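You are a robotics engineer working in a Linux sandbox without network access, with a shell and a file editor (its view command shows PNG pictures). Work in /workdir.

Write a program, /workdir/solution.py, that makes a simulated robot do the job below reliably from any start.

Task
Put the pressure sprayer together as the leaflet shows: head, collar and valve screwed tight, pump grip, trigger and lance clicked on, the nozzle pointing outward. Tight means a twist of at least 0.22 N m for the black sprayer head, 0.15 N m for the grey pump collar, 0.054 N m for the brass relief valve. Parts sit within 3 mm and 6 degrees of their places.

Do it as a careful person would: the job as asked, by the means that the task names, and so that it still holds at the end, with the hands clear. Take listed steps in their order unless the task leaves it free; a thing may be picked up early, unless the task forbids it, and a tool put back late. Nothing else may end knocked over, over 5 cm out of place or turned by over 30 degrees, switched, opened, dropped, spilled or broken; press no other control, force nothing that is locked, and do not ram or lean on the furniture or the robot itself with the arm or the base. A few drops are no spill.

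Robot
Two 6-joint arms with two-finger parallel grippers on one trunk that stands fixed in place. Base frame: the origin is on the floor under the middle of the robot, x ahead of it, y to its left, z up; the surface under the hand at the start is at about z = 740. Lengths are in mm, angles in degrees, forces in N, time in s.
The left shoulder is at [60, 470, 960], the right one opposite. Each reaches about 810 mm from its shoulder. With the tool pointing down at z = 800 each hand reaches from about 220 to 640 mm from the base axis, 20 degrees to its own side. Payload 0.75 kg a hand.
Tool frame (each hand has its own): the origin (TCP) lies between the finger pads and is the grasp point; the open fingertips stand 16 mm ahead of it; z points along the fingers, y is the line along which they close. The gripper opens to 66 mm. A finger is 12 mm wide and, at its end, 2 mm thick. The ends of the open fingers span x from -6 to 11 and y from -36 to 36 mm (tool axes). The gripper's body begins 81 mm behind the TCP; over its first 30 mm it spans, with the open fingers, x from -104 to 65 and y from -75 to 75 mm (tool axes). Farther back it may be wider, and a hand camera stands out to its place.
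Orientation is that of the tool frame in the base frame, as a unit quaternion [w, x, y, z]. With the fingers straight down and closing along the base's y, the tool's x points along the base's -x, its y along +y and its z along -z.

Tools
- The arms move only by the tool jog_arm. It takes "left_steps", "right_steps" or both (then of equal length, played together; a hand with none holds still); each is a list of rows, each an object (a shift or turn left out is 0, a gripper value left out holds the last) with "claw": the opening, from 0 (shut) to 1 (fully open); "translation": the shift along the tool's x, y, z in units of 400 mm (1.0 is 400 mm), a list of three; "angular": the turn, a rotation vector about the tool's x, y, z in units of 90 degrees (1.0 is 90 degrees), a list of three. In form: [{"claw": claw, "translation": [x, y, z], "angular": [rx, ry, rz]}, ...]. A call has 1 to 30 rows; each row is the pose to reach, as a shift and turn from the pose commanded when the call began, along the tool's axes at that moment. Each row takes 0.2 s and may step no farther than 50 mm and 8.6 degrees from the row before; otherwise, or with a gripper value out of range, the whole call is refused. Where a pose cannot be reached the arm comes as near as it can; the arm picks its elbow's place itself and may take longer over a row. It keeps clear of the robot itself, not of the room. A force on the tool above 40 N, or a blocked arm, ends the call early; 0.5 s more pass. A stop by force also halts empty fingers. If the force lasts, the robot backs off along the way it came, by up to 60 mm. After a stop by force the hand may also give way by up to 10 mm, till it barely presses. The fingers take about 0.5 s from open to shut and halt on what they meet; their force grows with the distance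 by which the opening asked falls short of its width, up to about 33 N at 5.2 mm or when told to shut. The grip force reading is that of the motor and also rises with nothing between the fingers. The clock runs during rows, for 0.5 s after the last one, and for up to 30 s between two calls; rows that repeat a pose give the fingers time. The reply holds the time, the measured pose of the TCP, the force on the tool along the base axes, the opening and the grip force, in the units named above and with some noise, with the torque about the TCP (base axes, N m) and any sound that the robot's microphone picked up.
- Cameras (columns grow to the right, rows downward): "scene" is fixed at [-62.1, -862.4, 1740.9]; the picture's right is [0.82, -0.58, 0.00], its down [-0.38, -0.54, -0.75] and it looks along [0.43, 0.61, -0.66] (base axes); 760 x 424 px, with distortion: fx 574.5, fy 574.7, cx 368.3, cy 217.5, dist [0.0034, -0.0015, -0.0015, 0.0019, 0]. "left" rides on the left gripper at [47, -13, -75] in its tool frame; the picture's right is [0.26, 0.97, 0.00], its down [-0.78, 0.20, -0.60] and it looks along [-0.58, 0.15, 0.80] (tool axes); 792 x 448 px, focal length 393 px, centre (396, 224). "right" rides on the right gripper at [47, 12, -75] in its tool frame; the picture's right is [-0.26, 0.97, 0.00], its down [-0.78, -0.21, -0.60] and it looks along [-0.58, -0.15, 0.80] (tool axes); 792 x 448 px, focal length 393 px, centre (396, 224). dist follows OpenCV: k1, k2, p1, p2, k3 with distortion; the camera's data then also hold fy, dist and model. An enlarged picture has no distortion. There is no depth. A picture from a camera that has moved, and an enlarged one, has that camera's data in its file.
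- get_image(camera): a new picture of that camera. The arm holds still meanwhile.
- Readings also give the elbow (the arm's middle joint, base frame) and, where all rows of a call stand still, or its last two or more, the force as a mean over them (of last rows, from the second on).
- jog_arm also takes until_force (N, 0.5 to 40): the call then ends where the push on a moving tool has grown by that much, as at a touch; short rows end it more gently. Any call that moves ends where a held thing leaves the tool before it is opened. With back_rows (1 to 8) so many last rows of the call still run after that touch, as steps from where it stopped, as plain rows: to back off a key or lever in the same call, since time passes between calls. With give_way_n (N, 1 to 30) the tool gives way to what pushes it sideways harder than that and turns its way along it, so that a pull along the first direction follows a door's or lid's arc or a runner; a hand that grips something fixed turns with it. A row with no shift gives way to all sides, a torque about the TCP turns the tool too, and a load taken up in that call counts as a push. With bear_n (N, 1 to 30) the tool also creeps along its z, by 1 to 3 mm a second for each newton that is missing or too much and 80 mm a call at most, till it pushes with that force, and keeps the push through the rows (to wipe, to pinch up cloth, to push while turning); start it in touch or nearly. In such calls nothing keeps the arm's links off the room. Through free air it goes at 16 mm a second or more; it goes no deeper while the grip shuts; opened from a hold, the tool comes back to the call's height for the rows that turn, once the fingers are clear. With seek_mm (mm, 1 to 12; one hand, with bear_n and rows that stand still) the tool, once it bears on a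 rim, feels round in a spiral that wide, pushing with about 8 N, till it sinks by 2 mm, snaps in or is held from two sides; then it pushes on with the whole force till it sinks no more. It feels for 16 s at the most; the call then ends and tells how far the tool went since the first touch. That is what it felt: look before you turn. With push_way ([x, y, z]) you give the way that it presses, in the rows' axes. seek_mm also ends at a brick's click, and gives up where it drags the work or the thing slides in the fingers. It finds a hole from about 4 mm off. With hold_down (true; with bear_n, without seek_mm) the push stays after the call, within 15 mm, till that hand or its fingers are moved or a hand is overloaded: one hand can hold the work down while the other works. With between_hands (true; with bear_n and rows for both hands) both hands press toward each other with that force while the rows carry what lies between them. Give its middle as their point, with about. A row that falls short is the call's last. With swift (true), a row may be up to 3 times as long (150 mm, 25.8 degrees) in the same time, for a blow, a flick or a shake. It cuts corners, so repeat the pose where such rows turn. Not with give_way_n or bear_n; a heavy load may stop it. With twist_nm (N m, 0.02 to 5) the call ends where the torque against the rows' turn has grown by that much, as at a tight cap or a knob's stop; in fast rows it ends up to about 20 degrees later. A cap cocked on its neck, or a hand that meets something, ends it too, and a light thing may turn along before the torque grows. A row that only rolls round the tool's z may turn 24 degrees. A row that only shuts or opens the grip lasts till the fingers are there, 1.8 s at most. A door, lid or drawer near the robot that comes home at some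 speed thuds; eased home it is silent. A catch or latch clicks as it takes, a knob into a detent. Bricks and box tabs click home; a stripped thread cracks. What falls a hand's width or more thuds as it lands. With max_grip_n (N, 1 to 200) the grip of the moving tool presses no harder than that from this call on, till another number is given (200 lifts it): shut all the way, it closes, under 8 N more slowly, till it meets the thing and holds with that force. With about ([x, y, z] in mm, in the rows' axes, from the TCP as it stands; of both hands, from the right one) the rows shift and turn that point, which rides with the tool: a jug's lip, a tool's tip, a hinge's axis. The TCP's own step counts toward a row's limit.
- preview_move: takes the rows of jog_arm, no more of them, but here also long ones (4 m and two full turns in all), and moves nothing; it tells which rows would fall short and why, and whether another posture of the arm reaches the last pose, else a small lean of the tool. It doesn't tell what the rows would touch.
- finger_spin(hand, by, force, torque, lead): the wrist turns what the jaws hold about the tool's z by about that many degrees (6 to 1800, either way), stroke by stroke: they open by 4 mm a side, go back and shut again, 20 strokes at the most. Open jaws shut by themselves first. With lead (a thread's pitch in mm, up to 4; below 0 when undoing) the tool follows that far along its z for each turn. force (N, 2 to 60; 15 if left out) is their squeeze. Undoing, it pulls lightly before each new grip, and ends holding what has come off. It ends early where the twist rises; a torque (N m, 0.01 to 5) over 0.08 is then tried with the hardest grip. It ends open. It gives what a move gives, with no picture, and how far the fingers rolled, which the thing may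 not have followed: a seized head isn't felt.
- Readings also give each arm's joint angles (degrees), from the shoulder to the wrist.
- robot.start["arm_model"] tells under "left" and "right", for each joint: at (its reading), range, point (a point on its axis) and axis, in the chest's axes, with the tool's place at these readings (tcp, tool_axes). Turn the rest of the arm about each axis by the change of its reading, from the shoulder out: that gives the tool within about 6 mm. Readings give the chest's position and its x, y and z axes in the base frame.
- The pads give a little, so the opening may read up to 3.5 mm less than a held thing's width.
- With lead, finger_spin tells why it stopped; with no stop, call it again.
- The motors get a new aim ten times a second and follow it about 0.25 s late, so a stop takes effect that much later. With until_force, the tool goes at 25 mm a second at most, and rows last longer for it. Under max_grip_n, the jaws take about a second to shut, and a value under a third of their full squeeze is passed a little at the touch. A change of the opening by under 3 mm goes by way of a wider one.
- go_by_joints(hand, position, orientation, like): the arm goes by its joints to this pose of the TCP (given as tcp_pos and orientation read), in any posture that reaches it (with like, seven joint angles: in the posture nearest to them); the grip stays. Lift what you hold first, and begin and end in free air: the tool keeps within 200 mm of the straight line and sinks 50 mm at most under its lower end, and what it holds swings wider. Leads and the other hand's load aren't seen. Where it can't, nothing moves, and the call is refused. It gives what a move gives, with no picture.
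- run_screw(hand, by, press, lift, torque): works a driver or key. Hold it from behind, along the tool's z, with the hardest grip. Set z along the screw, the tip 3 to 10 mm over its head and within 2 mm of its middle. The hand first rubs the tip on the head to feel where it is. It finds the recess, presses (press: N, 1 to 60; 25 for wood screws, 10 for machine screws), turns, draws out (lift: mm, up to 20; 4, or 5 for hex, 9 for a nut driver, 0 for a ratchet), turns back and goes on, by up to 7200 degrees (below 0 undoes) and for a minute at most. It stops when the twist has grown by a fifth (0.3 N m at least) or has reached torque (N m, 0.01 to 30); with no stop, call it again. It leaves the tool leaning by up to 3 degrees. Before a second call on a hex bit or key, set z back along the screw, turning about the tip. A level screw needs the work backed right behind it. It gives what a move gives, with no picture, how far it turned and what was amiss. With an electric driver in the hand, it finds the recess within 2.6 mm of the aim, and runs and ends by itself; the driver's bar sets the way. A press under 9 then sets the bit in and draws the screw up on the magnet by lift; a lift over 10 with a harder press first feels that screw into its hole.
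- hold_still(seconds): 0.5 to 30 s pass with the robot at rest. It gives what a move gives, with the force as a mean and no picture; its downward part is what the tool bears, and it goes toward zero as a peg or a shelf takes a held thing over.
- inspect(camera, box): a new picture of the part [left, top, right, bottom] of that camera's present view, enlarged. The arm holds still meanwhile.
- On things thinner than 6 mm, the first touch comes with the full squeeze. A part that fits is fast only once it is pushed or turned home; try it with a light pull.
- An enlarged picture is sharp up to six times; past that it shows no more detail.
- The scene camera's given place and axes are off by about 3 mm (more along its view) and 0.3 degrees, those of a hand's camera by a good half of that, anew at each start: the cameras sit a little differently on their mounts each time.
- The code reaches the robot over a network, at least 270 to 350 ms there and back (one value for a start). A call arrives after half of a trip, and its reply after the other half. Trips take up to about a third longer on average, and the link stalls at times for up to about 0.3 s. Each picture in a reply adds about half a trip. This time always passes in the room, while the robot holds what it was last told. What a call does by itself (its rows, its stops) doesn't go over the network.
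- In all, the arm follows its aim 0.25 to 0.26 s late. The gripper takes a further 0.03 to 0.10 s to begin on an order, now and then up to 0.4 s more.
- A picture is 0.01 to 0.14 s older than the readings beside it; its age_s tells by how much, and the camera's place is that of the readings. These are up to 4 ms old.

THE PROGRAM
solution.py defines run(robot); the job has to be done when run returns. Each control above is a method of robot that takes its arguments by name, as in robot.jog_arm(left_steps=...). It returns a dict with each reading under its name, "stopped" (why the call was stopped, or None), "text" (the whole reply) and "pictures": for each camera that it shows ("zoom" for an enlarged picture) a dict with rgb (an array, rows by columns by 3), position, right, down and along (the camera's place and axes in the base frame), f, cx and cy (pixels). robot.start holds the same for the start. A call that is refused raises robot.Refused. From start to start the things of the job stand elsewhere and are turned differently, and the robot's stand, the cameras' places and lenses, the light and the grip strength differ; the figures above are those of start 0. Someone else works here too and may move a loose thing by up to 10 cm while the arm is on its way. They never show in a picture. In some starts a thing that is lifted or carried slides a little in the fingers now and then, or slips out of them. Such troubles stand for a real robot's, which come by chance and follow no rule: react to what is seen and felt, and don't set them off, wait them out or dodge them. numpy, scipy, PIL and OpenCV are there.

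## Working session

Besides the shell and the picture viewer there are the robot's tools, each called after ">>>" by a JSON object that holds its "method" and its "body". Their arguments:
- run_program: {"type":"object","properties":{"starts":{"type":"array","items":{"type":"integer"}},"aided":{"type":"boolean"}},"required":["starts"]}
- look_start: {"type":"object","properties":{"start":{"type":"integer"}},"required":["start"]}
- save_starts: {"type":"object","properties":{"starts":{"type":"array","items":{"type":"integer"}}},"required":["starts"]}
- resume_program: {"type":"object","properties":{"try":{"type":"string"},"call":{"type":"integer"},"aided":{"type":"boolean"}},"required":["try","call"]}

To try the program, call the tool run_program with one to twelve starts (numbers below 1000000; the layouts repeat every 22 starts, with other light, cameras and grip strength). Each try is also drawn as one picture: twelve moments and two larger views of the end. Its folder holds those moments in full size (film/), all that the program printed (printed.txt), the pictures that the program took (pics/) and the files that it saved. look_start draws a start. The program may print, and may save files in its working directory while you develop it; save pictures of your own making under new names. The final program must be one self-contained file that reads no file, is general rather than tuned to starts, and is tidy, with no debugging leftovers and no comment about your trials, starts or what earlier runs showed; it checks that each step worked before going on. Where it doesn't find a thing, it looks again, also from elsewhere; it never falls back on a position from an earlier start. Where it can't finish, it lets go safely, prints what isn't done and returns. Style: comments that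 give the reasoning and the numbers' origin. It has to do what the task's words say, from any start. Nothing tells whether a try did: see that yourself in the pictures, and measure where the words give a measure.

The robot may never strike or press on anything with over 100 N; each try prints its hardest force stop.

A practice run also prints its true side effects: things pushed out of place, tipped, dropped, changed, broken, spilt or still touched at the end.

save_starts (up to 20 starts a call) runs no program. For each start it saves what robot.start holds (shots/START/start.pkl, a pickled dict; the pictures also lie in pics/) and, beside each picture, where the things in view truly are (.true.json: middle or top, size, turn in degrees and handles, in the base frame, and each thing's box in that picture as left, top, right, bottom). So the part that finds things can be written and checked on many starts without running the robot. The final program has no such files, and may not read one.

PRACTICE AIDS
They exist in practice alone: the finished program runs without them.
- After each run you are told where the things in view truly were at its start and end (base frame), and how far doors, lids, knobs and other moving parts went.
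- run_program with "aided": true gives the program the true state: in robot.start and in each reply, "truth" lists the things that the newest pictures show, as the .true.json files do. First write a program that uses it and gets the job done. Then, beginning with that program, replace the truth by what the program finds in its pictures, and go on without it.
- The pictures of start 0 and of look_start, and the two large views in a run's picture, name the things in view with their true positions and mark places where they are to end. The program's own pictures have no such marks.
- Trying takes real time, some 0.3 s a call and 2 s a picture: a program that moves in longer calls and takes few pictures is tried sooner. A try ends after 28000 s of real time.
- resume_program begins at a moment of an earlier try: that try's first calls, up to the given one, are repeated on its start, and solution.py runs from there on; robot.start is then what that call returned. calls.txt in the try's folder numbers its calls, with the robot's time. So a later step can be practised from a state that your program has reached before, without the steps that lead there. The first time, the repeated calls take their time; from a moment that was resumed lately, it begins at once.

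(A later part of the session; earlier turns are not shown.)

```bash
cd /workdir && ls && ls src dev && wc -l src/*.py dev/*.py && cat build py
```

```text
__pycache__
build
cache
dev
layouts.txt
pics
py
runs
shots
solution.py
src
start0
v
dev:
__pycache__
a1.py
a2.py
a3.py
a4.py
base.py
core.py
gt.py
hook.py
lab.py
last.sh
mont.py
o.sh
par.sh
refine.py
replay.py
sfm.py
shapes0.py
t_find.py
x1.py
x2.py
x3.py
x4.py
x5.py

src:
10_geometry.py
20_solids.py
25_parts.py
30_arm.py
40_camera.py
50_fitting.py
55_finding.py
60_pilot.py
   129 src/10_geometry.py
   200 src/20_solids.py
   102 src/25_parts.py
   230 src/30_arm.py
   239 src/40_camera.py
   148 src/50_fitting.py
   193 src/55_finding.py
   131 src/60_pilot.py
    19 dev/a1.py
    26 dev/a2.py
     5 dev/a3.py
     8 dev/a4.py
    96 dev/base.py
  1372 dev/core.py
    20 dev/gt.py
    81 dev/hook.py
    52 dev/lab.py
    18 dev/mont.py
    40 dev/refine.py
    77 dev/replay.py
    76 dev/sfm.py
    19 dev/shapes0.py
    17 dev/t_find.py
    35 dev/x1.py
    19 dev/x2.py
    12 dev/x3.py
    19 dev/x4.py
    10 dev/x5.py
  3393 total
#!/bin/bash
# ./build            -> clean solution.py
# ./build dev/x.py   -> solution.py with dev hooks and that script appended
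cd /workdir; cat src/*.py > dev/core.py
if [ -n "$1" ]; then cat dev/core.py dev/hook.py "$@" > solution.py; else cp dev/core.py solution.py; fi
python3 -m py_compile solution.py
#!/bin/bash
OMP_NUM_THREADS=1 OPENBLAS_NUM_THREADS=1 PYTHONPATH=$PYTHONPATH:/workdir/dev exec python3 "$@"
```

```bash
cd /workdir && cat src/10_geometry.py src/20_solids.py src/25_parts.py
```

```text
"""Puts the pressure sprayer together."""
import itertools

import cv2
import numpy as np
from scipy.spatial import ConvexHull
from scipy.spatial.transform import Rotation

TABLE_Z, BOARD_THICKNESS = 740.0, 9.0
UP = np.array([0.0, 0.0, 1.0])
SIDES = ("left", "right")


class Trouble(Exception):
    """A step did not work; the message says what was seen or felt."""


# --------------------------------------------------------------------------------------
# Poses: 4 x 4 matrices in mm. A twist is a rotation vector (rad) and a shift (mm).
# --------------------------------------------------------------------------------------

def pose(rotation=None, position=(0, 0, 0)):
    result = np.eye(4)
    if rotation is not None:
        result[:3, :3] = rotation
    result[:3, 3] = position
    return result


def shift(x=0.0, y=0.0, z=0.0):
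    return pose(position=(x, y, z))


def inverse(frame):
    return pose(frame[:3, :3].T, -frame[:3, :3].T @ frame[:3, 3])


def carry(frame, points):
    """Points given in a frame, expressed in that frame's parent."""
    return np.asarray(points, float) @ frame[:3, :3].T + frame[:3, 3]


def turn(vector):
    return Rotation.from_rotvec(vector).as_matrix()


def turn_vector(rotation):
    return Rotation.from_matrix(rotation).as_rotvec()


def turn_x(angle):
    c, s = np.cos(angle), np.sin(angle)
    return np.array([[1, 0, 0], [0, c, -s], [0, s, c]])


def turn_y(angle):
    c, s = np.cos(angle), np.sin(angle)
    return np.array([[c, 0, s], [0, 1, 0], [-s, 0, c]])


def turn_z(angle):
    c, s = np.cos(angle), np.sin(angle)
    return np.array([[c, -s, 0], [s, c, 0], [0, 0, 1]])


def spin(degrees):
    return pose(turn_z(np.radians(degrees)))


def twist_pose(twist):
    return pose(turn(twist[:3]), twist[3:6])


def pose_twist(frame):
    return np.r_[turn_vector(frame[:3, :3]), frame[:3, 3]]


def spread(degrees, mm):
    """Standard deviations of a twist; each argument is one number or one for each axis."""
    return np.r_[np.radians(degrees) * np.ones(3), mm * np.ones(3)]


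def norm(vectors):
    return np.linalg.norm(vectors, axis=-1)


def unit(vectors):
    return vectors / np.maximum(norm(vectors), 1e-12)[..., None]


def wrap(degrees):
    return (degrees + 180) % 360 - 180


def angle_between(a, b):
    return np.degrees(np.arccos(np.clip(np.dot(a, b), -1, 1)))


def swing(a, b):
    """The smallest rotation that takes the unit vector a to b."""
    axis = np.cross(a, b)
    if norm(axis) < 1e-9:
        axis = np.cross(a, np.roll(a, 1) + [0.3, 0.2, 0.1])
    return turn(unit(axis) * np.radians(angle_between(a, b)))


def heading(vector):
    return np.degrees(np.arctan2(vector[1], vector[0]))


def blend(a, b, share):
    rotation = a[:3, :3] @ turn(share * turn_vector(a[:3, :3].T @ b[:3, :3]))
    return pose(rotation, a[:3, 3] + share * (b[:3, 3] - a[:3, 3]))


def tool_axes(azimuth, pitch, roll=0.0):
    """The tool heads along `azimuth`, `pitch` below level; at roll 0 its camera hangs below."""
    azimuth, pitch, roll = np.radians([azimuth, pitch, roll])
    return turn_z(azimuth) @ turn_y(pitch + np.pi / 2) @ turn_z(roll)


def nearest_point(origins, directions):
    """The point closest to several rays, and how well the rays cross (0 = parallel)."""
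    across = np.eye(3) - directions[:, :, None] * directions[:, None, :]
    total = across.sum(0) + 1e-9 * np.eye(3)
    point = np.linalg.solve(total, np.einsum("nij,nj->i", across, origins))
    return point, np.linalg.eigvalsh(total)[0]


# --------------------------------------------------------------------------------------
# Solids. Each tells its distance from points, which points it hides from an eye, and the
# edges that the eye sees on it: rows of point, tangent and outward normal (0 on a crease).
# --------------------------------------------------------------------------------------

SKIN = 0.03     # edge points stand this far off their solid, so that it doesn't hide them


def spaced(length, step):
    """Evenly spaced shares of a length, about `step` apart."""
    count = max(1, round(length / step))
    return (np.arange(count)[:, None] + 0.5) / count


def edge_rows(points, tangent, outward):
    return np.stack(np.broadcast_arrays(points, tangent, outward), axis=1)


class Lathe:
    """A turned solid; the outline runs anticlockwise round its section, as (radius, height)."""

    def __init__(self, *outline):
        self.corners = np.array(outline, float)
        self.sides = np.roll(self.corners, -1, axis=0) - self.corners
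        self.normals = unit(self.sides[:, ::-1] * [1, -1])
        self.real = (self.corners[:, 0] > 0) | (self.sides[:, 0] != 0)     # the axis is no surface

    def distance(self, points):
        offset = np.c_[norm(points[:, :2]), points[:, 2]][:, None] - self.corners
        share = np.clip((offset * self.sides).sum(2) / (self.sides ** 2).sum(1), 0, 1)
        gap = norm(offset - share[..., None] * self.sides)[:, self.real].min(1)
        spans = (offset[..., 1] > 0) != (offset[..., 1] > self.sides[:, 1])
        crossings = spans & ((offset * self.normals).sum(2) * self.normals[:, 0] < 0)
        return np.where(crossings.sum(1) % 2, -gap, gap)

    def hides(self, points, eye):
        """Each side is part of the cone a r + b z = c; a ray meets it where a quadratic is zero."""
        corners, sides, normals = self.corners[self.real], self.sides[self.real], self.normals[self.real]
        (a, b), ray = normals.T, eye - points
        flat = [(u[:, :2] * v[:, :2]).sum(1, keepdims=True) for u, v in ((ray, ray), (ray, points), (points, points))]
        rest, climb = (normals * corners).sum(1) - b * points[:, 2:], b * ray[:, 2:]
        square, half = a * a * flat[0] - climb ** 2, a * a * flat[1] + climb * rest
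        root = half ** 2 * (1 + 1e-12) - square * (a * a * flat[2] - rest ** 2)
        with np.errstate(invalid="ignore", divide="ignore"):
            t = (np.array([-1, 1])[:, None, None] * np.sqrt(root) - half) / square
            radius = np.sqrt(abs(flat[0] * t * t + 2 * flat[1] * t + flat[2])) - corners[:, 0]
            height = points[:, 2:] + t * ray[:, 2:] - corners[:, 1]
            share = (radius * sides[:, 0] + height * sides[:, 1]) / (sides ** 2).sum(1)
            met = (t > 0) & (t < 1) & (share >= 0) & (share <= 1) & (abs(a * radius + b * height) < 0.01)
        return met.any(axis=(0, 2))

    @staticmethod
    def circle(radius, step):
        angle = 2 * np.pi * spaced(2 * np.pi * radius, step)
        return np.c_[np.cos(angle), np.sin(angle), 0 * angle]

    def surface(self, step):
        spots = [corner + share * side for corner, side in zip(self.corners[self.real], self.sides[self.real])
                 for share in np.linspace(0, 1, int(norm(side) / step) + 1, endpoint=False)]
        return np.vstack([self.circle(radius, step) * radius + UP * height for radius, height in spots])

    def edges(self, eye, step):
        rows = [np.zeros((0, 3, 3))]
        for corner, side, normal, before in zip(self.corners, self.sides, self.normals, np.roll(self.normals, 1, 0)):
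            bend = np.degrees(np.arctan2(before[0] * normal[1] - before[1] * normal[0], before @ normal))
            if corner[0] > 0:
                radial = self.circle(corner[0], step)
                points = radial * corner[0] + UP * corner[1]
                faces = [radial * n[0] + UP * n[1] for n in (before, normal)]
                facing = sum(((eye - points) * face).sum(1) > 0 for face in faces)
                outline, crease = (facing == 1) & (bend > 0), (facing == 2) & (abs(bend) > 60)
                outward = unit(faces[0] + faces[1])
                rows.append(edge_rows(points + SKIN * outward, np.cross(UP, radial),
                                      outward * outline[:, None])[outline | crease])
            # The two lines along which the view grazes this side.
            needed, possible = normal @ corner - normal[1] * eye[2], normal[0] * norm(eye[:2])
            if abs(needed) < possible:
                spots = corner + spaced(norm(side), step) * side + SKIN * normal
                for angle in np.arctan2(eye[1], eye[0]) + np.array([-1, 1]) * np.arccos(needed / possible):
                    plane = np.array([[np.cos(angle), np.sin(angle), 0], UP])
                    rows.append(edge_rows(spots @ plane, unit(side) @ plane, normal @ plane))
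        return np.vstack(rows)


class Hull:
    """The convex solid round some points."""

    def __init__(self, points):
        hull = ConvexHull(points)
        self.planes = np.unique(hull.equations.round(6), axis=0)
        face, corner = np.nonzero(hull.neighbors > np.arange(hull.nsimplex)[:, None])
        faces = hull.equations[np.c_[face, hull.neighbors[face, corner]], :3]
        ends = hull.points[hull.simplices[face[:, None], (corner[:, None] + [1, 2]) % 3]]
        flatness = (faces[:, 0] * faces[:, 1]).sum(1)
        real = flatness < 0.9999
        self.faces, self.ends, self.sharp = faces[real], ends[real], flatness[real] < 0.5

    def distance(self, points):
        """Exact beside a face, and too small (so on the safe side) beyond an edge."""
        return (points @ self.planes[:, :3].T + self.planes[:, 3]).max(1)

    def hides(self, points, eye, margin=0.0):
        height = points @ self.planes[:, :3].T + self.planes[:, 3] - margin
        climb = (eye - points) @ self.planes[:, :3].T + 1e-12
        t = -height / climb
        return np.where(climb < 0, t, 0).max(1, initial=0) < np.where(climb > 0, t, 1).min(1, initial=1)

    def surface(self, step):
        points = np.vstack([a + spaced(norm(b - a), step) * (b - a) for a, b in self.ends] + list(self.ends))
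        return points[np.unique((2 * points / step).round(), axis=0, return_index=True)[1]]

    def edges(self, eye, step):
        facing = (np.einsum("nij,nj->ni", self.faces, eye - self.ends[:, 0]) > 0).sum(1)
        long = norm(self.ends[:, 1] - self.ends[:, 0]) > step / 2
        rows = [np.zeros((0, 3, 3))]
        for i in np.flatnonzero(long & ((facing == 1) | (facing == 2) & self.sharp)):
            (a, b), outward = self.ends[i], unit(self.faces[i].sum(0))
            rows.append(edge_rows(a + spaced(norm(b - a), step) * (b - a) + SKIN * outward, unit(b - a),
                                  outward * (facing[i] == 1)))
        return np.vstack(rows)


class Mouth:
    """The rim of an upright hole in some other solid: an edge to see, and nothing more."""

    def __init__(self, middle, radius):
        self.middle, self.radius = middle + SKIN * UP, radius

    def distance(self, points):
        return norm(points - self.middle)

    def hides(self, points, eye):
        return np.zeros(len(points), bool)

    def surface(self, step):
        return self.middle[None]

    def edges(self, eye, step):
        radial = Lathe.circle(self.radius, step / 2)
        return edge_rows(self.middle + self.radius * radial, np.cross(UP, radial), 0.0)


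class Placed:
    """A solid set into a frame."""

    def __init__(self, solid, frame):
        self.solid, self.frame, self.back = solid, frame, inverse(frame)

    def distance(self, points):
        return self.solid.distance(carry(self.back, points))

    def hides(self, points, eye, **options):
        return self.solid.hides(carry(self.back, points), carry(self.back, eye), **options)

    def surface(self, step):
        return carry(self.frame, self.solid.surface(step))

    def edges(self, eye, step):
        rows = self.solid.edges(carry(self.back, eye), step) @ self.frame[:3, :3].T
        rows[:, 0] += self.frame[:3, 3]
        return rows


class Union:
    """Several solids as one."""

    def __init__(self, *solids):
        self.solids = solids

    def distance(self, points):
        return np.min([solid.distance(points) for solid in self.solids], axis=0)

    def hides(self, points, eye, **options):
        return np.any([solid.hides(points, eye, **options) for solid in self.solids], axis=0)

    def surface(self, step):
        return np.vstack([solid.surface(step) for solid in self.solids])

    def edges(self, eye, step):
        return np.vstack([solid.edges(eye, step) for solid in self.solids])


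def block(x, y, z, rounding=0.0):
    """A box between the given limits, its edges rounded."""
    corners = np.array(list(itertools.product(*[(low + rounding, high - rounding) for low, high in (x, y, z)])))
    ways = unit(np.array(list(itertools.product((-1.0, 0.0, 1.0), repeat=3))))
    return Hull((corners[:, None] + rounding * ways).reshape(-1, 3))


def tube(start, end, radius):
    way = np.subtract(end, start)
    solid = Lathe((0, 0), (radius, 0), (radius, norm(way)), (0, norm(way)))
    return Placed(solid, pose(swing(UP, unit(way)), start))


def loft(*sections):
    """The convex solid through rectangles, each given as z, x from, x to, y from, y to."""
    return Hull([(x, y, z) for z, *limits in sections for x in limits[:2] for y in limits[2:]])


# --------------------------------------------------------------------------------------
# The things on the table
# --------------------------------------------------------------------------------------

class Thing:
    """A rigid thing. `local` is its pose in the base frame or, while an arm holds it, in the tool's."""

    def __init__(self, name, shape, colour=None, turned=True):
        self.name, self.shape, self.colour = name, shape, colour
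        self.turned = turned        # looks the same all round its axis
        self.local = self.arm = None
        self.skin = shape.surface(6.0)
        self.middle = (self.skin.min(0) + self.skin.max(0)) / 2
        self.radius = norm(self.skin - self.middle).max()

    @property
    def pose(self):
        return self.local if self.arm is None else self.arm.tool @ self.local

    @property
    def centre(self):
        return carry(self.pose, self.middle)

    def pose_in(self, view):
        return self.local if self.arm is None else view.tools[self.arm.side] @ self.local

    def probes(self):
        """Some points in the thing, and some in the air close round it."""
        points = np.random.default_rng(0).uniform(self.skin.min(0) - 10, self.skin.max(0) + 10, (4000, 3))
        around = Hull(self.skin).distance(points)
        return points[self.shape.distance(points) < 0][:150], points[(around > 3) & (around < 10)][:150]

    def rests(self):
        """The poses in which the thing can rest on z = 0, with its middle over the origin."""
        tilts = np.radians(np.arange(-180, 180, 2))
        heights = np.array([((self.skin.mean(0) - self.skin) @ turn_x(tilt)[2]).max() for tilt in tilts])
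        for tilt in tilts[heights <= np.min([np.roll(heights, by) for by in range(-3, 4)], axis=0)]:
            if tilt <= 0 or not self.turned:
                for yaw in [0] if self.turned and abs(np.sin(tilt)) < 0.1 else range(0, 360, 15):
                    frame = spin(yaw) @ pose(turn_x(tilt)) @ shift(*-self.middle)
                    yield shift(z=-carry(frame, self.skin)[:, 2].min()) @ frame


def cup(x, y, radius, height, bore):
    outline = (0, 0), (radius, 0), (radius, height), (bore, height), (bore, 0.1), (0, 0.1)
    return Placed(Lathe(*outline), shift(x, y))


# Where the handle and the short arm of the head have their holes (x), and their top (z).
VALVE_HOLE, TRIGGER_HOLE, LANCE_HOLE, DECK = -40.3, -70.3, 40.8, 46.0


def make_parts():
    """The parts in the leaflet's order. Sizes were measured in enlarged pictures; each frame
    stands at the part's foot with z along its axis, x towards the lance's side."""
    nozzle = Placed(Lathe((0, 0), (5.6, 0), (6.5, 10), (2.7, 18), (0, 18)), pose(turn_y(np.radians(76)), (40, 0, 65.7)))
    bends = [(0, 0, 35), (0, 0, 48.4), (3.2, 0, 54.6), (8.8, 0, 57.5), (40.5, 0, 65.9)]
    return [
        Thing("flask", colour="teal", shape=Lathe(
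            (0, 0), (52, 0), (52, 9.8), (51.8, 9.8), (51.8, 16.7), (39.3, 64), (26.9, 106), (26.9, 128),
            (21.2, 133), (21.2, 149), (20.4, 150), (18.3, 150), (18.3, 10), (0, 10))),
        Thing("strainer", colour="pale", shape=Lathe(
            (0, 0), (16.8, 0), (16.8, 85), (21, 85), (21, 88), (16, 88), (16, 96), (14, 96), (14, 3), (0, 3))),
        Thing("seal", colour="red", shape=Lathe((17, 0), (21, 0), (21, 4.4), (17, 4.4))),
        Thing("head", colour="black", turned=False, shape=Union(
            Lathe((22, 0), (26.4, 0), (26.4, 19), (26, 21), (26, 43.5), (21.9, 50), (16.5, 50), (16.5, 60.5),
                  (14, 62), (14, 28), (22, 28)),
            block((-87.6, -24), (-9.3, 9.3), (28.3, DECK), 2), block((24, 51.8), (-9.3, 9.3), (26.3, DECK), 2),
            block((-87.3, -76.3), (-8.7, 8.7), (4.5, 33), 2),
            Mouth((VALVE_HOLE, 0, DECK), 4.1), Mouth((TRIGGER_HOLE, 0, DECK), 4.1), Mouth((LANCE_HOLE, 0, DECK), 4.9))),
        Thing("barrel", colour="yellow", shape=Lathe(
            (0, 0), (10.4, 0), (12.6, 3), (12.6, 115), (16.1, 115), (16.1, 118), (11, 118), (11, 4), (0, 4))),
        Thing("rod", colour="pale", shape=Lathe((0, 0), (10, 0), (10, 10), (4, 10), (4, 141), (3, 142), (0, 142))),
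        Thing("collar", colour="pale", shape=Lathe((17, 0), (21.1, 0), (21.1, 17), (4.5, 17), (4.5, 12.5), (17, 12.5))),
        Thing("grip", colour="yellow", shape=Lathe(
            (4.3, 0), (9, 0), (9, 10.5), (19, 15.6), (19, 25.3), (14.3, 30), (0, 30), (0, 12), (4.3, 12))),
        Thing("valve", colour="yellow", shape=Lathe(
            (0, 0), (2.7, 0), (3.7, 1), (3.7, 9), (7.9, 9), (7.9, 22.4), (7, 25), (3, 25), (3, 28), (0, 28))),
        Thing("trigger", colour="red", shape=Lathe(
            (0, 0), (2.6, 0), (3.6, 1), (3.6, 9), (9.2, 9), (10.3, 11), (10.3, 20), (7.8, 23), (0, 23))),
        Thing("lance", colour="yellow", turned=False, shape=Union(
            Lathe((0, 0), (3.5, 0), (4.5, 1), (4.5, 14), (7.8, 14), (7.8, 33.7), (4.8, 36), (0, 36)),
            nozzle, *[tube(start, end, 3.1) for start, end in zip(bends, bends[1:])])),
    ]


# The three parts that come in holders of the board, in its frame.
HOLDERS = {"seal": shift(-90, 230, 8), "rod": shift(-90, -130, 0), "lance": shift(20, -300, 2) @ spin(-90)}


def make_fixtures():
    """What belongs to the board, in the frame of the middle of its top (x away from the robot)."""
    return [
        Thing("board", block((-160, 160), (-420, 420), (-BOARD_THICKNESS, 0)), turned=False),
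        Thing("rails", Union(*[block((-115, -65), (y - 3, y + 3), (0, 8)) for y in (219, 241)])),
        Thing("barrel cup", cup(-60, 330, 19, 23, 13.5)), Thing("rod cup", cup(-90, -130, 17.3, 21, 11.2)),
        Thing("valve cup", cup(20, -140, 11.5, 10, 5)), Thing("trigger cup", cup(20, -220, 11.5, 10, 5)),
        Thing("lance cup", Union(cup(20, -300, 12, 16, 5.5), block((9, 31), (-338.5, -329.5), (0, 62)))),
        Thing("leaflet", loft((-9, 172, 400, -395, 55), (260, 340, 400, -395, 55))),
    ]
```

```bash
cd /workdir && cat src/30_arm.py src/40_camera.py
```

```text
# --------------------------------------------------------------------------------------
# The arms
# --------------------------------------------------------------------------------------

# Link lengths as robot.start["arm_model"] gives them; the upper arm is 300 long with a 60 crank.
UPPER_ARM, CRANK, FOREARM, HAND = np.hypot(300, 60), np.arctan2(60, 300), 300.0, 200.0
FULL_OPENING = 66.0
ROW_MM, ROW_DEGREES, ROWS_PER_CALL = 45.0, 8.0, 30      # a little inside jog_arm's limits
STICTION = np.radians([0.3, 0.6, 0.5, 0.1, 0.1, 0.15])  # how far a joint's aim must lead before it moves
SAG = np.radians([0, 1.0, 0.5, 0, 0, 0])                 # how far the joints hang below their aim

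# The hand in the tool frame, measured in pictures taken by the other hand. A finger's y counts
# from its tip's inner face.
FINGER = Union(loft((16, 0, 10.5, 0, 2), (0, -7, 13, 1, 9), (-33, -21, 19, 3.4, 22), (-50, -29, 20, 4.6, 28),
                    (-73, -21, 21, 6, 28)),
               loft((-36, 0, 21, 3.6, 23), (-44, 0, 27, 4.2, 26), (-54, 0, 28, 5, 28), (-66, 0, 21, 6, 28)))
PALM = Union(block((-40, 30), (-77, 77), (-100, -73)), block((-40, 30), (-40, 40), (-230, -100)),
             block((-115, -40), (-30, 30), (-138, -90)), block((30, 65), (-28, 28), (-100, -68)))
LIMB = block((-30, 30), (-35, 35), (-20, 320))
FINGER_SKIN, PALM_SKIN = FINGER.surface(20), PALM.surface(40)


def finger_frames(width):
    return [np.diag([1.0, side, 1, 1]) @ shift(y=width / 2) for side in (1, -1)]


class Link:
    """Passes calls to the robot and keeps the newest readings."""

    def __init__(self, robot):
        self.robot = robot
        self.readings = robot.start

    def call(self, name, **arguments):
        reply = getattr(self.robot, name)(**arguments)
        if "left_tcp_pos" in reply:
            self.readings = reply
        return reply


class Arm:
    """One arm. `joints` are always the motors' angles; poses are true ones unless named read.

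    What is read differs from the truth by `errors`: an offset in each joint, a twist of the
    camera on its mount and a twist of the arm's foot. They are measured at every start.
    """

    def __init__(self, link, side):
        self.link, self.side = link, side
        start = link.readings
        model = start["arm_model"][side]
        self.shoulder = np.add(model["point"][1], start["chest position"])
        self.limits = np.radians(np.delete(model["range"], 2, axis=0))
        self.errors = np.zeros(18)
        self.opening = FULL_OPENING
        self.slack = np.zeros(6)                # where each joint's aim lies in its friction band
        self.load = None                        # the part held
        axes = Rotation.from_matrix(np.transpose(model["tool_axes"])).as_matrix()
        self.aim = pose(axes, start[side + "_tcp_pos"])     # rows count from this commanded pose
        # The camera's mount as the task gives it; the two hands mirror each other.
        mirror = 1 if side == "left" else -1
        right, along = unit(np.array([[0.255 * mirror, 0.967, 0], [-0.576, 0.152 * mirror, 0.803]]))
        axes = Rotation.from_matrix(np.c_[right, np.cross(along, right), along]).as_matrix()
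        self.mount = pose(axes, [47.07, -12.42 * mirror, -75.44])
        # A picture's camera data differ from the tool's reading by a steady bias.
        given, read = camera_frame(start["pictures"][side]), self.aim @ self.mount
        self.picture_bias = (read[:3, :3] @ given[:3, :3].T, read[:3, 3] - given[:3, 3])

    def chain(self, joints):
        """Elbow, wrist and tool pose of the ideal arm."""
        waist = turn_z(joints[0])
        elbow = self.shoulder + waist @ turn_y(joints[1] + CRANK)[:, 2] * UPPER_ARM
        forearm = waist @ turn_y(joints[1] + joints[2] - np.pi / 2)
        wrist = elbow + forearm[:, 0] * FOREARM
        axes = forearm @ turn_x(joints[3]) @ turn_y(joints[4] + np.pi / 2) @ turn_z(joints[5])
        return elbow, wrist, pose(axes, wrist + axes[:, 2] * HAND)

    def solve(self, tool):
        """The ideal arm's joints for a tool pose (elbow up), or None beyond its reach."""
        wrist = tool[:3, 3] - tool[:3, 2] * HAND - self.shoulder
        span = norm(wrist)
        if not 100 < span < UPPER_ARM + FOREARM:
            return None
        rise = np.arcsin(wrist[2] / span)
        upper = np.arccos((UPPER_ARM ** 2 + span ** 2 - FOREARM ** 2) / (2 * UPPER_ARM * span))
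        lower = np.arccos((FOREARM ** 2 + span ** 2 - UPPER_ARM ** 2) / (2 * FOREARM * span))
        waist, shoulder = np.arctan2(wrist[1], wrist[0]), np.pi / 2 - rise - upper - CRANK
        m = (turn_z(waist) @ turn_y(lower - rise)).T @ tool[:3, :3]
        return np.array([waist, shoulder, upper + lower + CRANK, np.arctan2(m[1, 2], -m[2, 2]),
                         np.arccos(np.clip(m[0, 2], -1, 1)), np.arctan2(m[0, 1], -m[0, 0])])

    def foot(self, errors):
        return shift(*self.shoulder) @ twist_pose(errors[12:]) @ shift(*-self.shoulder)

    def tool_at(self, joints, errors=None):
        errors = self.errors if errors is None else errors
        return self.foot(errors) @ self.chain(joints + errors[:6])[2]

    def camera_at(self, joints, errors=None):
        errors = self.errors if errors is None else errors
        return self.tool_at(joints, errors) @ self.mount @ twist_pose(errors[6:12])

    def body(self, joints, width, fingers_only=False):
        """The arm as a solid in the base frame."""
        tool = self.tool_at(joints)
        solids = [Placed(FINGER, tool @ frame) for frame in finger_frames(width)]
        if not fingers_only:
            elbow, wrist, _ = self.chain(joints + self.errors[:6])
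            solids += [Placed(PALM, tool)] + [Placed(LIMB, pose(swing(UP, unit(end - start)), start))
                                              for start, end in ((self.shoulder, elbow), (elbow, wrist))]
        return Union(*solids)

    def joints_for(self, tool, spare=0.0):
        """Joints for a true tool pose, or None if it is out of reach.

        `spare` (degrees) is kept from the limits, the stretched elbow and the straight wrist.
        """
        joints = self.solve(inverse(self.foot(self.errors)) @ tool)
        if joints is None:
            return None
        joints = joints - self.errors[:6]
        low, high = self.limits.T + np.radians(2 + spare) * np.array([[1], [-1]])
        low[2], low[4] = CRANK + np.radians(8 + 2.5 * spare), np.radians(10 + 2 * spare)
        return joints if np.all((low < joints) & (joints < high)) else None

    def reading(self, name):
        return self.link.readings[f"{self.side}_{name}"]

    def read_pose(self):
        """The quaternion is rounded to a tenth of a degree, so the joint angles refine it."""
        signs = [-1, 1, 1, -1, 1, -1] if self.side == "left" else 1
        by_joints = self.chain(np.radians(np.delete(self.reading("joint angles"), 2)) * signs)[2]
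        by_quaternion = pose(Rotation.from_quat(np.roll(self.reading("orientation"), -1)).as_matrix())
        return pose(blend(by_joints, by_quaternion, 0.5)[:3, :3], self.reading("tcp_pos"))

    @property
    def joints(self):
        return self.solve(self.read_pose())

    @property
    def tool(self):
        return self.tool_at(self.joints)

    @property
    def width(self):
        return self.reading("grip_width")

    def picture_joints(self, picture):
        given = camera_frame(picture)
        read = pose(self.picture_bias[0] @ given[:3, :3], given[:3, 3] + self.picture_bias[1])
        return self.solve(read @ inverse(self.mount))

    def go(self, joints):
        """One move by the robot's own planner. It leaves the commanded pose exactly known."""
        aim = self.chain(joints)[2]
        self.link.call("go_by_joints", hand=self.side, position=aim[:3, 3].tolist(),
                       orientation=np.roll(Rotation.from_matrix(aim[:3, :3]).as_quat(), 1).tolist())
        self.aim = aim

    def send(self, aims, **options):
        """Commands these read poses, one row each."""
        for first in range(0, len(aims), ROWS_PER_CALL):
            batch = aims[first:first + ROWS_PER_CALL]
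            twists = [pose_twist(inverse(self.aim) @ aim) for aim in batch]
            rows = [{"angular": (twist[:3] / (np.pi / 2)).tolist(),
                     "translation": (twist[3:] / 400).tolist(),
                     "claw": float(self.opening / FULL_OPENING)} for twist in twists]
            reply = self.link.call("jog_arm", **{self.side + "_steps": rows}, **options)
            self.aim = batch[-1]
            if reply["stopped"]:
                self.aim = self.read_pose()
                raise Trouble(f"the {self.side} arm was stopped: {reply['stopped']}")
        return reply

    def follow(self, waypoints, pace=1.0, rest=0, **options):
        """Leads the aim through joint waypoints at `pace` times the top speed, then rests some rows."""
        aims, previous = [self.aim], self.solve(self.aim)
        for joints in waypoints:
            count = 1
            while True:
                steps = [aims[-1]] + [self.chain(previous + (joints - previous) * (i + 1) / count)[2]
                                      for i in range(count)]
                twists = np.array([pose_twist(inverse(a) @ b) for a, b in zip(steps, steps[1:])])
                excess = max(norm(twists[:, 3:]).max() / ROW_MM,
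                             np.degrees(norm(twists[:, :3]).max()) / ROW_DEGREES) / pace
                if excess <= 1:
                    break
                count = int(np.ceil(count * excess))
            aims += steps[1:]
            self.slack, previous = np.clip(self.slack + joints - previous, -STICTION, STICTION), joints
        return self.send(aims[1:] + aims[-1:] * rest, **options)

    def nudge(self, change, pace=0.3, **options):
        """Turns the joints by `change`; the aim of one that reverses first crosses its friction band."""
        take_up = np.where(change == 0, 0, np.sign(change) * STICTION - self.slack)
        begun = self.solve(self.aim) + take_up
        small = abs(change).max() < np.radians(1)
        return self.follow([begun + change] if small else [begun, begun + change], pace, rest=1, **options)

    def miss(self, target, point, joints):
        """The twist (base axes) that would bring this point of the tool to where `target` has it."""
        tool = self.tool_at(joints)
        return np.r_[turn_vector(target[:3, :3] @ tool[:3, :3].T), carry(target, point) - carry(tool, point)]

    def step_towards(self, target, point, tolerance):
        """Each joint that moves adds scatter, so this takes as few as will do, the wrist's first."""
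        joints = self.joints
        miss = self.miss(target, point, joints) / tolerance
        slopes = np.transpose([miss - self.miss(target, point, joints + step) / tolerance for step in 1e-4 * np.eye(6)]) / 1e-4
        for used in ([3], [4], [1], [3, 4], [1, 4], [3, 4, 5], [1, 3, 4, 5], [0, 1, 3, 4, 5], [1, 2, 3, 4, 5], [0, 1, 2, 3, 4, 5]):
            change = np.zeros(6)
            change[used] = np.linalg.lstsq(slopes[:, used], miss, rcond=None)[0]
            if norm(miss - slopes @ change) < 0.6:
                break
        return change

    def settle(self, target, tolerance, point=(0, 0, 0), tries=25):
        """Brings a point of the tool within `tolerance` (a spread) of the target. Returns what is left, in tolerances."""
        for _ in range(tries):
            left = norm(self.miss(target, point, self.joints) / tolerance)
            if left < 1:
                break
            self.nudge(self.step_towards(target, point, tolerance) * (1.0 if left > 8 else 0.7))
        return norm(self.miss(target, point, self.joints) / tolerance)

    def set_fingers(self, opening, rows=2, **options):
        self.opening = float(np.clip(opening, 0, FULL_OPENING))
        return self.send([self.aim] * rows, **options)


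# --------------------------------------------------------------------------------------
# Cameras and their calibration
# --------------------------------------------------------------------------------------

def camera_frame(picture):
    axes = np.c_[picture["right"], picture["down"], picture["along"]]
    return pose(Rotation.from_matrix(axes).as_matrix(), picture["position"])


class View:
    """A picture without distortion, the true pose of its camera and where the hands were."""

    def __init__(self, rig, camera, picture):
        self.camera, self.rgb = camera, np.ascontiguousarray(picture["rgb"], np.uint8)
        self.focal, self.centre = picture["f"], np.array([picture["cx"], picture["cy"]]) - 0.5
        if "dist" in picture:
            lens, ideal = (np.array([[self.focal, 0, self.centre[0]], [0, fy, self.centre[1]], [0, 0, 1]])
                           for fy in (picture["fy"], self.focal))
            self.rgb = cv2.undistort(self.rgb, lens, np.array(picture["dist"], float), None, ideal)
        self.given = camera_frame(picture)
        self.joints = {side: arm.picture_joints(picture) if side == camera else arm.joints
                       for side, arm in rig.arms.items()}
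        self.widths = {side: arm.width for side, arm in rig.arms.items()}
        self.place(rig)

    def place(self, rig):
        self.frame = rig.camera_pose(self, rig.errors_of(self.camera))
        self.tools = {side: arm.tool_at(self.joints[side]) for side, arm in rig.arms.items()}
        self.robot = Union(*[arm.body(self.joints[side], self.widths[side], fingers_only=side == self.camera)
                             for side, arm in rig.arms.items()])

    def project(self, points):
        """Pixels and depths of points in the base frame."""
        local = (np.asarray(points, float) - self.frame[:3, 3]) @ self.frame[:3, :3]
        depth = np.maximum(local[..., 2], 1e-3)
        return local[..., :2] / depth[..., None] * self.focal + self.centre, depth

    def rays(self, pixels):
        flat = (np.atleast_2d(pixels) - self.centre) / self.focal
        return unit(np.c_[flat, np.ones(len(flat))]) @ self.frame[:3, :3].T

    def shows(self, pixels, border=0):
        size = np.array(self.rgb.shape[1::-1]) - 1
        return np.all((pixels >= border) & (pixels <= size - border), axis=-1)

    def sample(self, points, grain):
        """The colours at these points, smoothed to about `grain` mm."""
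        pixels, depth = self.project(points)
        pixels = np.clip(pixels, 0, np.array(self.rgb.shape[1::-1]) - 1).reshape(len(points), -1, 2)
        blur = 0.6 * max(1.0, grain * self.focal / np.median(depth))
        low = np.maximum(pixels.min(axis=(0, 1)) - 3 * blur - 1, 0).astype(int)
        high = (pixels.max(axis=(0, 1)) + 3 * blur + 2).astype(int)
        patch = cv2.GaussianBlur(self.rgb[low[1]:high[1], low[0]:high[0]].astype(np.float32), (0, 0), blur)
        return cv2.remap(patch, (pixels - low).astype(np.float32), None, cv2.INTER_LINEAR).reshape(points.shape)


class Rig:
    """Both arms and the three cameras, in one common frame."""

    def __init__(self, robot):
        self.link = Link(robot)
        self.arms = {side: Arm(self.link, side) for side in SIDES}
        self.scene_errors = np.zeros(6)
        self.first = {name: View(self, name, picture) for name, picture in robot.start["pictures"].items()}

    def other(self, arm):
        return self.arms["left" if arm.side == "right" else "right"]

    def errors_of(self, camera):
        return self.scene_errors if camera == "scene" else self.arms[camera].errors

    def camera_pose(self, view, errors):
        if view.camera == "scene":
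            return view.given @ twist_pose(errors)
        return self.arms[view.camera].camera_at(view.joints[view.camera], errors)

    def look(self, camera):
        return View(self, camera, self.link.call("get_image", camera=camera)["pictures"][camera])

    def zoom(self, camera, points, margin=10.0):
        """An enlarged picture of the points with `margin` mm round them; None if out of sight."""
        whole = self.first[camera]
        if camera != "scene":
            whole.joints[camera] = self.arms[camera].joints
        whole.place(self)
        pixels, depth = whole.project(np.atleast_2d(points))
        inside = whole.shows(pixels)
        if not inside.any():
            return None
        pixels, pad = pixels[inside], (margin * whole.focal / depth[inside])[:, None]
        low, high = (pixels - pad).min(0), (pixels + pad).max(0)
        size = np.array(whole.rgb.shape[1::-1])
        half = size / 2 * np.clip(((high - low) / size).max(), 1 / 6, 1)    # sharp up to six times
        middle = np.clip((low + high) / 2, half, size - half)
        box = [int(round(edge)) for edge in np.r_[middle - half, middle + half]]
        return View(self, camera, self.link.call("inspect", camera=camera, box=box)["pictures"]["zoom"])


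def find_features(view):
    """SIFT points on wood grain and print. The robot is dark and moves, so dark areas are left out."""
    grey = cv2.cvtColor(view.rgb, cv2.COLOR_RGB2GRAY)
    dark = (grey < 0.5 * np.percentile(grey, 75)).astype(np.uint8)
    dark = cv2.dilate(cv2.erode(dark, np.ones((13, 13))), np.ones((29, 29)))
    points, traits = cv2.SIFT_create(1500, contrastThreshold=0.008, edgeThreshold=15).detectAndCompute(grey, 1 - dark)
    if len(points) < 2:
        return np.zeros((2, 2)), np.zeros((2, 128), np.float32)
    # OpenCV's SIFT reports its points a quarter of a pixel too far right and down.
    return np.array([p.pt for p in points]) - 0.25, np.sqrt(traits / traits.sum(1, keepdims=True))


def track_features(views):
    """Lists of (view index, pixel), one for each spot that several views show."""
    features = [find_features(view) for view in views]
    leader = {}

    def root(key):
        while leader.setdefault(key, key) != key:
            key = leader[key]
        return key

    for i, j in itertools.combinations(range(len(views)), 2):
        if views[i].camera == views[j].camera == "scene":
            continue
        likeness = features[i][1] @ features[j][1].T
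        rows, best = np.arange(len(likeness)), likeness.argmax(1)
        mutual = likeness.max(0)[best] == likeness[rows, best]
        gap = 1 - likeness[rows, best]
        likeness[rows, best] = 0
        mine = np.flatnonzero(mutual & (gap < 0.6 * (1 - likeness.max(1))))     # Lowe's ratio, squared
        if len(mine) < 12:
            continue
        flat = [(features[k][0][index] - views[k].centre) / views[k].focal
                for k, index in ((i, mine), (j, best[mine]))]
        agree = cv2.findEssentialMat(*flat, np.eye(3), cv2.USAC_MAGSAC, 0.999, 1 / 400)[1]
        if agree is not None and agree.sum() >= 10:
            for index in mine[agree[:, 0] > 0]:
                leader[root((i, index))] = root((j, best[index]))
    tracks = {}
    for i, index in list(leader):
        tracks.setdefault(root((i, index)), []).append((i, features[i][0][index]))
    return [track for track in tracks.values() if len({i for i, _ in track}) == len(track)]


def cross_matrix(vectors):
    return np.cross(np.eye(3), vectors[:, None, :])


def calibrate(rig, views):
    """Bundle adjustment: finds the arms' and cameras' errors that make all pictures agree.

    Returns the number of sightings that fit, for each camera, and the spots that were seen.
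    """
    points, sightings = [], []
    for track in track_features(views):
        origins = np.array([views[i].frame[:3, 3] for i, _ in track])
        rays = np.vstack([views[i].rays(pixel) for i, pixel in track])
        point, crossing = nearest_point(origins, rays)
        # Raw readings may be 6 degrees and more off, so only gross mismatches go out here.
        if crossing > 0.03 and -100 < point[2] - TABLE_Z < 350 and norm(unit(point - origins) - rays).max() < 0.2:
            sightings += [(i, len(points), *pixel) for i, pixel in track]
            points.append(point)
    if len(points) < 50:
        return dict.fromkeys(rig.first, 0), np.zeros((0, 3))
    points, sightings = np.array(points), np.array(sightings)
    in_view, of_point = sightings[:, :2].T.astype(int)
    seen = ((sightings[:, 2:] - np.array([view.centre for view in views])[in_view])
            / np.array([view.focal for view in views])[in_view, None])
    # How far each error is expected to go, from the task's figures.
    arm_spread = np.r_[np.radians([1, 1, 1, 4, 4, 4]), spread(0.2, 1.7), spread(0.4, 2.0)]
    prior = np.r_[arm_spread, arm_spread, spread(0.3, np.array([3, 3, 6]))] ** -2.0
    columns = {"left": slice(0, 18), "right": slice(18, 36), "scene": slice(36, 42)}
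    noise = 0.5 / 393       # half a pixel of a hand camera
    for tolerance in np.r_[np.geomspace(60, 1.5, 14), [1.5] * 4]:
        frames, slopes = np.array([view.frame for view in views]), np.zeros((len(views), 6, 42))
        for view, slope in zip(views, slopes):
            errors, back = rig.errors_of(view.camera), inverse(view.frame)
            slope[:, columns[view.camera]] = np.transpose(
                [pose_twist(back @ rig.camera_pose(view, errors + nudge)) / 1e-5
                 for nudge in 1e-5 * np.eye(len(errors))])
        axes = frames[in_view, :3, :3]
        local = np.einsum("ni,nij->nj", points[of_point] - frames[in_view, :3, 3], axes)
        miss = (local[:, :2] / local[:, 2:] - seen) / noise
        weight = 1 / np.sqrt(1 + (norm(miss) / tolerance) ** 2)
        lens = np.zeros((len(local), 2, 3))
        lens[:, 0, 0] = lens[:, 1, 1] = 1
        lens[:, :, 2] = -local[:, :2] / local[:, 2:]
        lens *= (weight / local[:, 2] / noise)[:, None, None]
        by_point = lens @ axes.transpose(0, 2, 1)
        by_error = np.concatenate([lens @ cross_matrix(local), -lens], 2) @ slopes[in_view]
        # Normal equations with the points eliminated; the last column is the right-hand side.
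        rest = np.concatenate([by_error, (miss * weight[:, None])[:, :, None]], 2)
        own, mixed = np.tile(1e-4 * np.eye(3), (len(points), 1, 1)), np.zeros((len(points), 3, 43))
        np.add.at(own, of_point, by_point.transpose(0, 2, 1) @ by_point)
        np.add.at(mixed, of_point, by_point.transpose(0, 2, 1) @ rest)
        solved = np.linalg.solve(own, mixed)
        rest = rest.reshape(-1, 43)
        reduced = rest.T @ rest - mixed.reshape(-1, 43).T @ solved.reshape(-1, 43)
        now = np.concatenate([rig.errors_of(camera) for camera in columns])
        step = -np.linalg.solve(reduced[:42, :42] + np.diag(prior), reduced[:42, 42] + prior * now)
        points -= solved @ np.r_[step, 1]
        for camera, part in columns.items():
            rig.errors_of(camera)[:] += step[part]
        for view in views:
            view.place(rig)
    fits = norm(miss) < 2
    cameras = np.array([view.camera for view in views])[in_view]
    return {camera: fits[cameras == camera].sum() for camera in columns}, points[np.bincount(of_point, fits) >= 2]


def level(rig, views, points, heights):
    """Turns and lifts the common frame so that most of these points come to their known heights."""
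    middle, over = np.median(points, axis=0), points[:, 2] - heights
    terms, plane = np.c_[points[:, :2] - middle[:2], np.ones(len(points))], np.r_[0, 0, np.median(over)]
    for tolerance in np.geomspace(8, 0.7, 20):
        weight = 1 / (1 + ((over - terms @ plane) / tolerance) ** 2)
        plane = np.linalg.lstsq(terms * weight[:, None], over * weight, rcond=None)[0]
    change = pose(swing(unit(np.r_[-plane[:2], 1]), UP), middle) @ shift(*-middle) @ shift(z=-plane[2])
    for arm in rig.arms.values():
        arm.errors[12:] = pose_twist(shift(*-arm.shoulder) @ change @ arm.foot(arm.errors) @ shift(*arm.shoulder))
    given = rig.first["scene"].given
    rig.scene_errors[:] = pose_twist(inverse(given) @ change @ given @ twist_pose(rig.scene_errors))
    for view in views:
        view.place(rig)


# Where the left hand goes to look over the table (the right one mirrors it): x, y, z, azimuth,
# pitch and roll. The poses exercise every joint, and stay 70 mm above the tallest part.
SURVEY = [(330, 480, 1050, 0, 95, 0), (500, 430, 990, -40, 100, 0), (470, 330, 1040, -30, 62, -10),
          (520, 150, 980, -35, 58, -15), (430, 200, 985, -30, 95, 80), (330, 230, 1060, -10, 85, 10),
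          (330, 40, 1040, -15, 70, 0), (330, 40, 975, -55, 92, -110), (380, 90, 990, -50, 92, 30),
          (270, 200, 1000, -65, 62, -15), (240, 330, 1080, -30, 82, -10)]
PARKED = (300, 600, 1060, 20, 90, 0)


def mirrored(arm, x, y, z, azimuth, pitch, roll):
    mirror = np.sign(arm.shoulder[1])
    return pose(tool_axes(azimuth * mirror, pitch, roll * mirror), (x, y * mirror, z))
```

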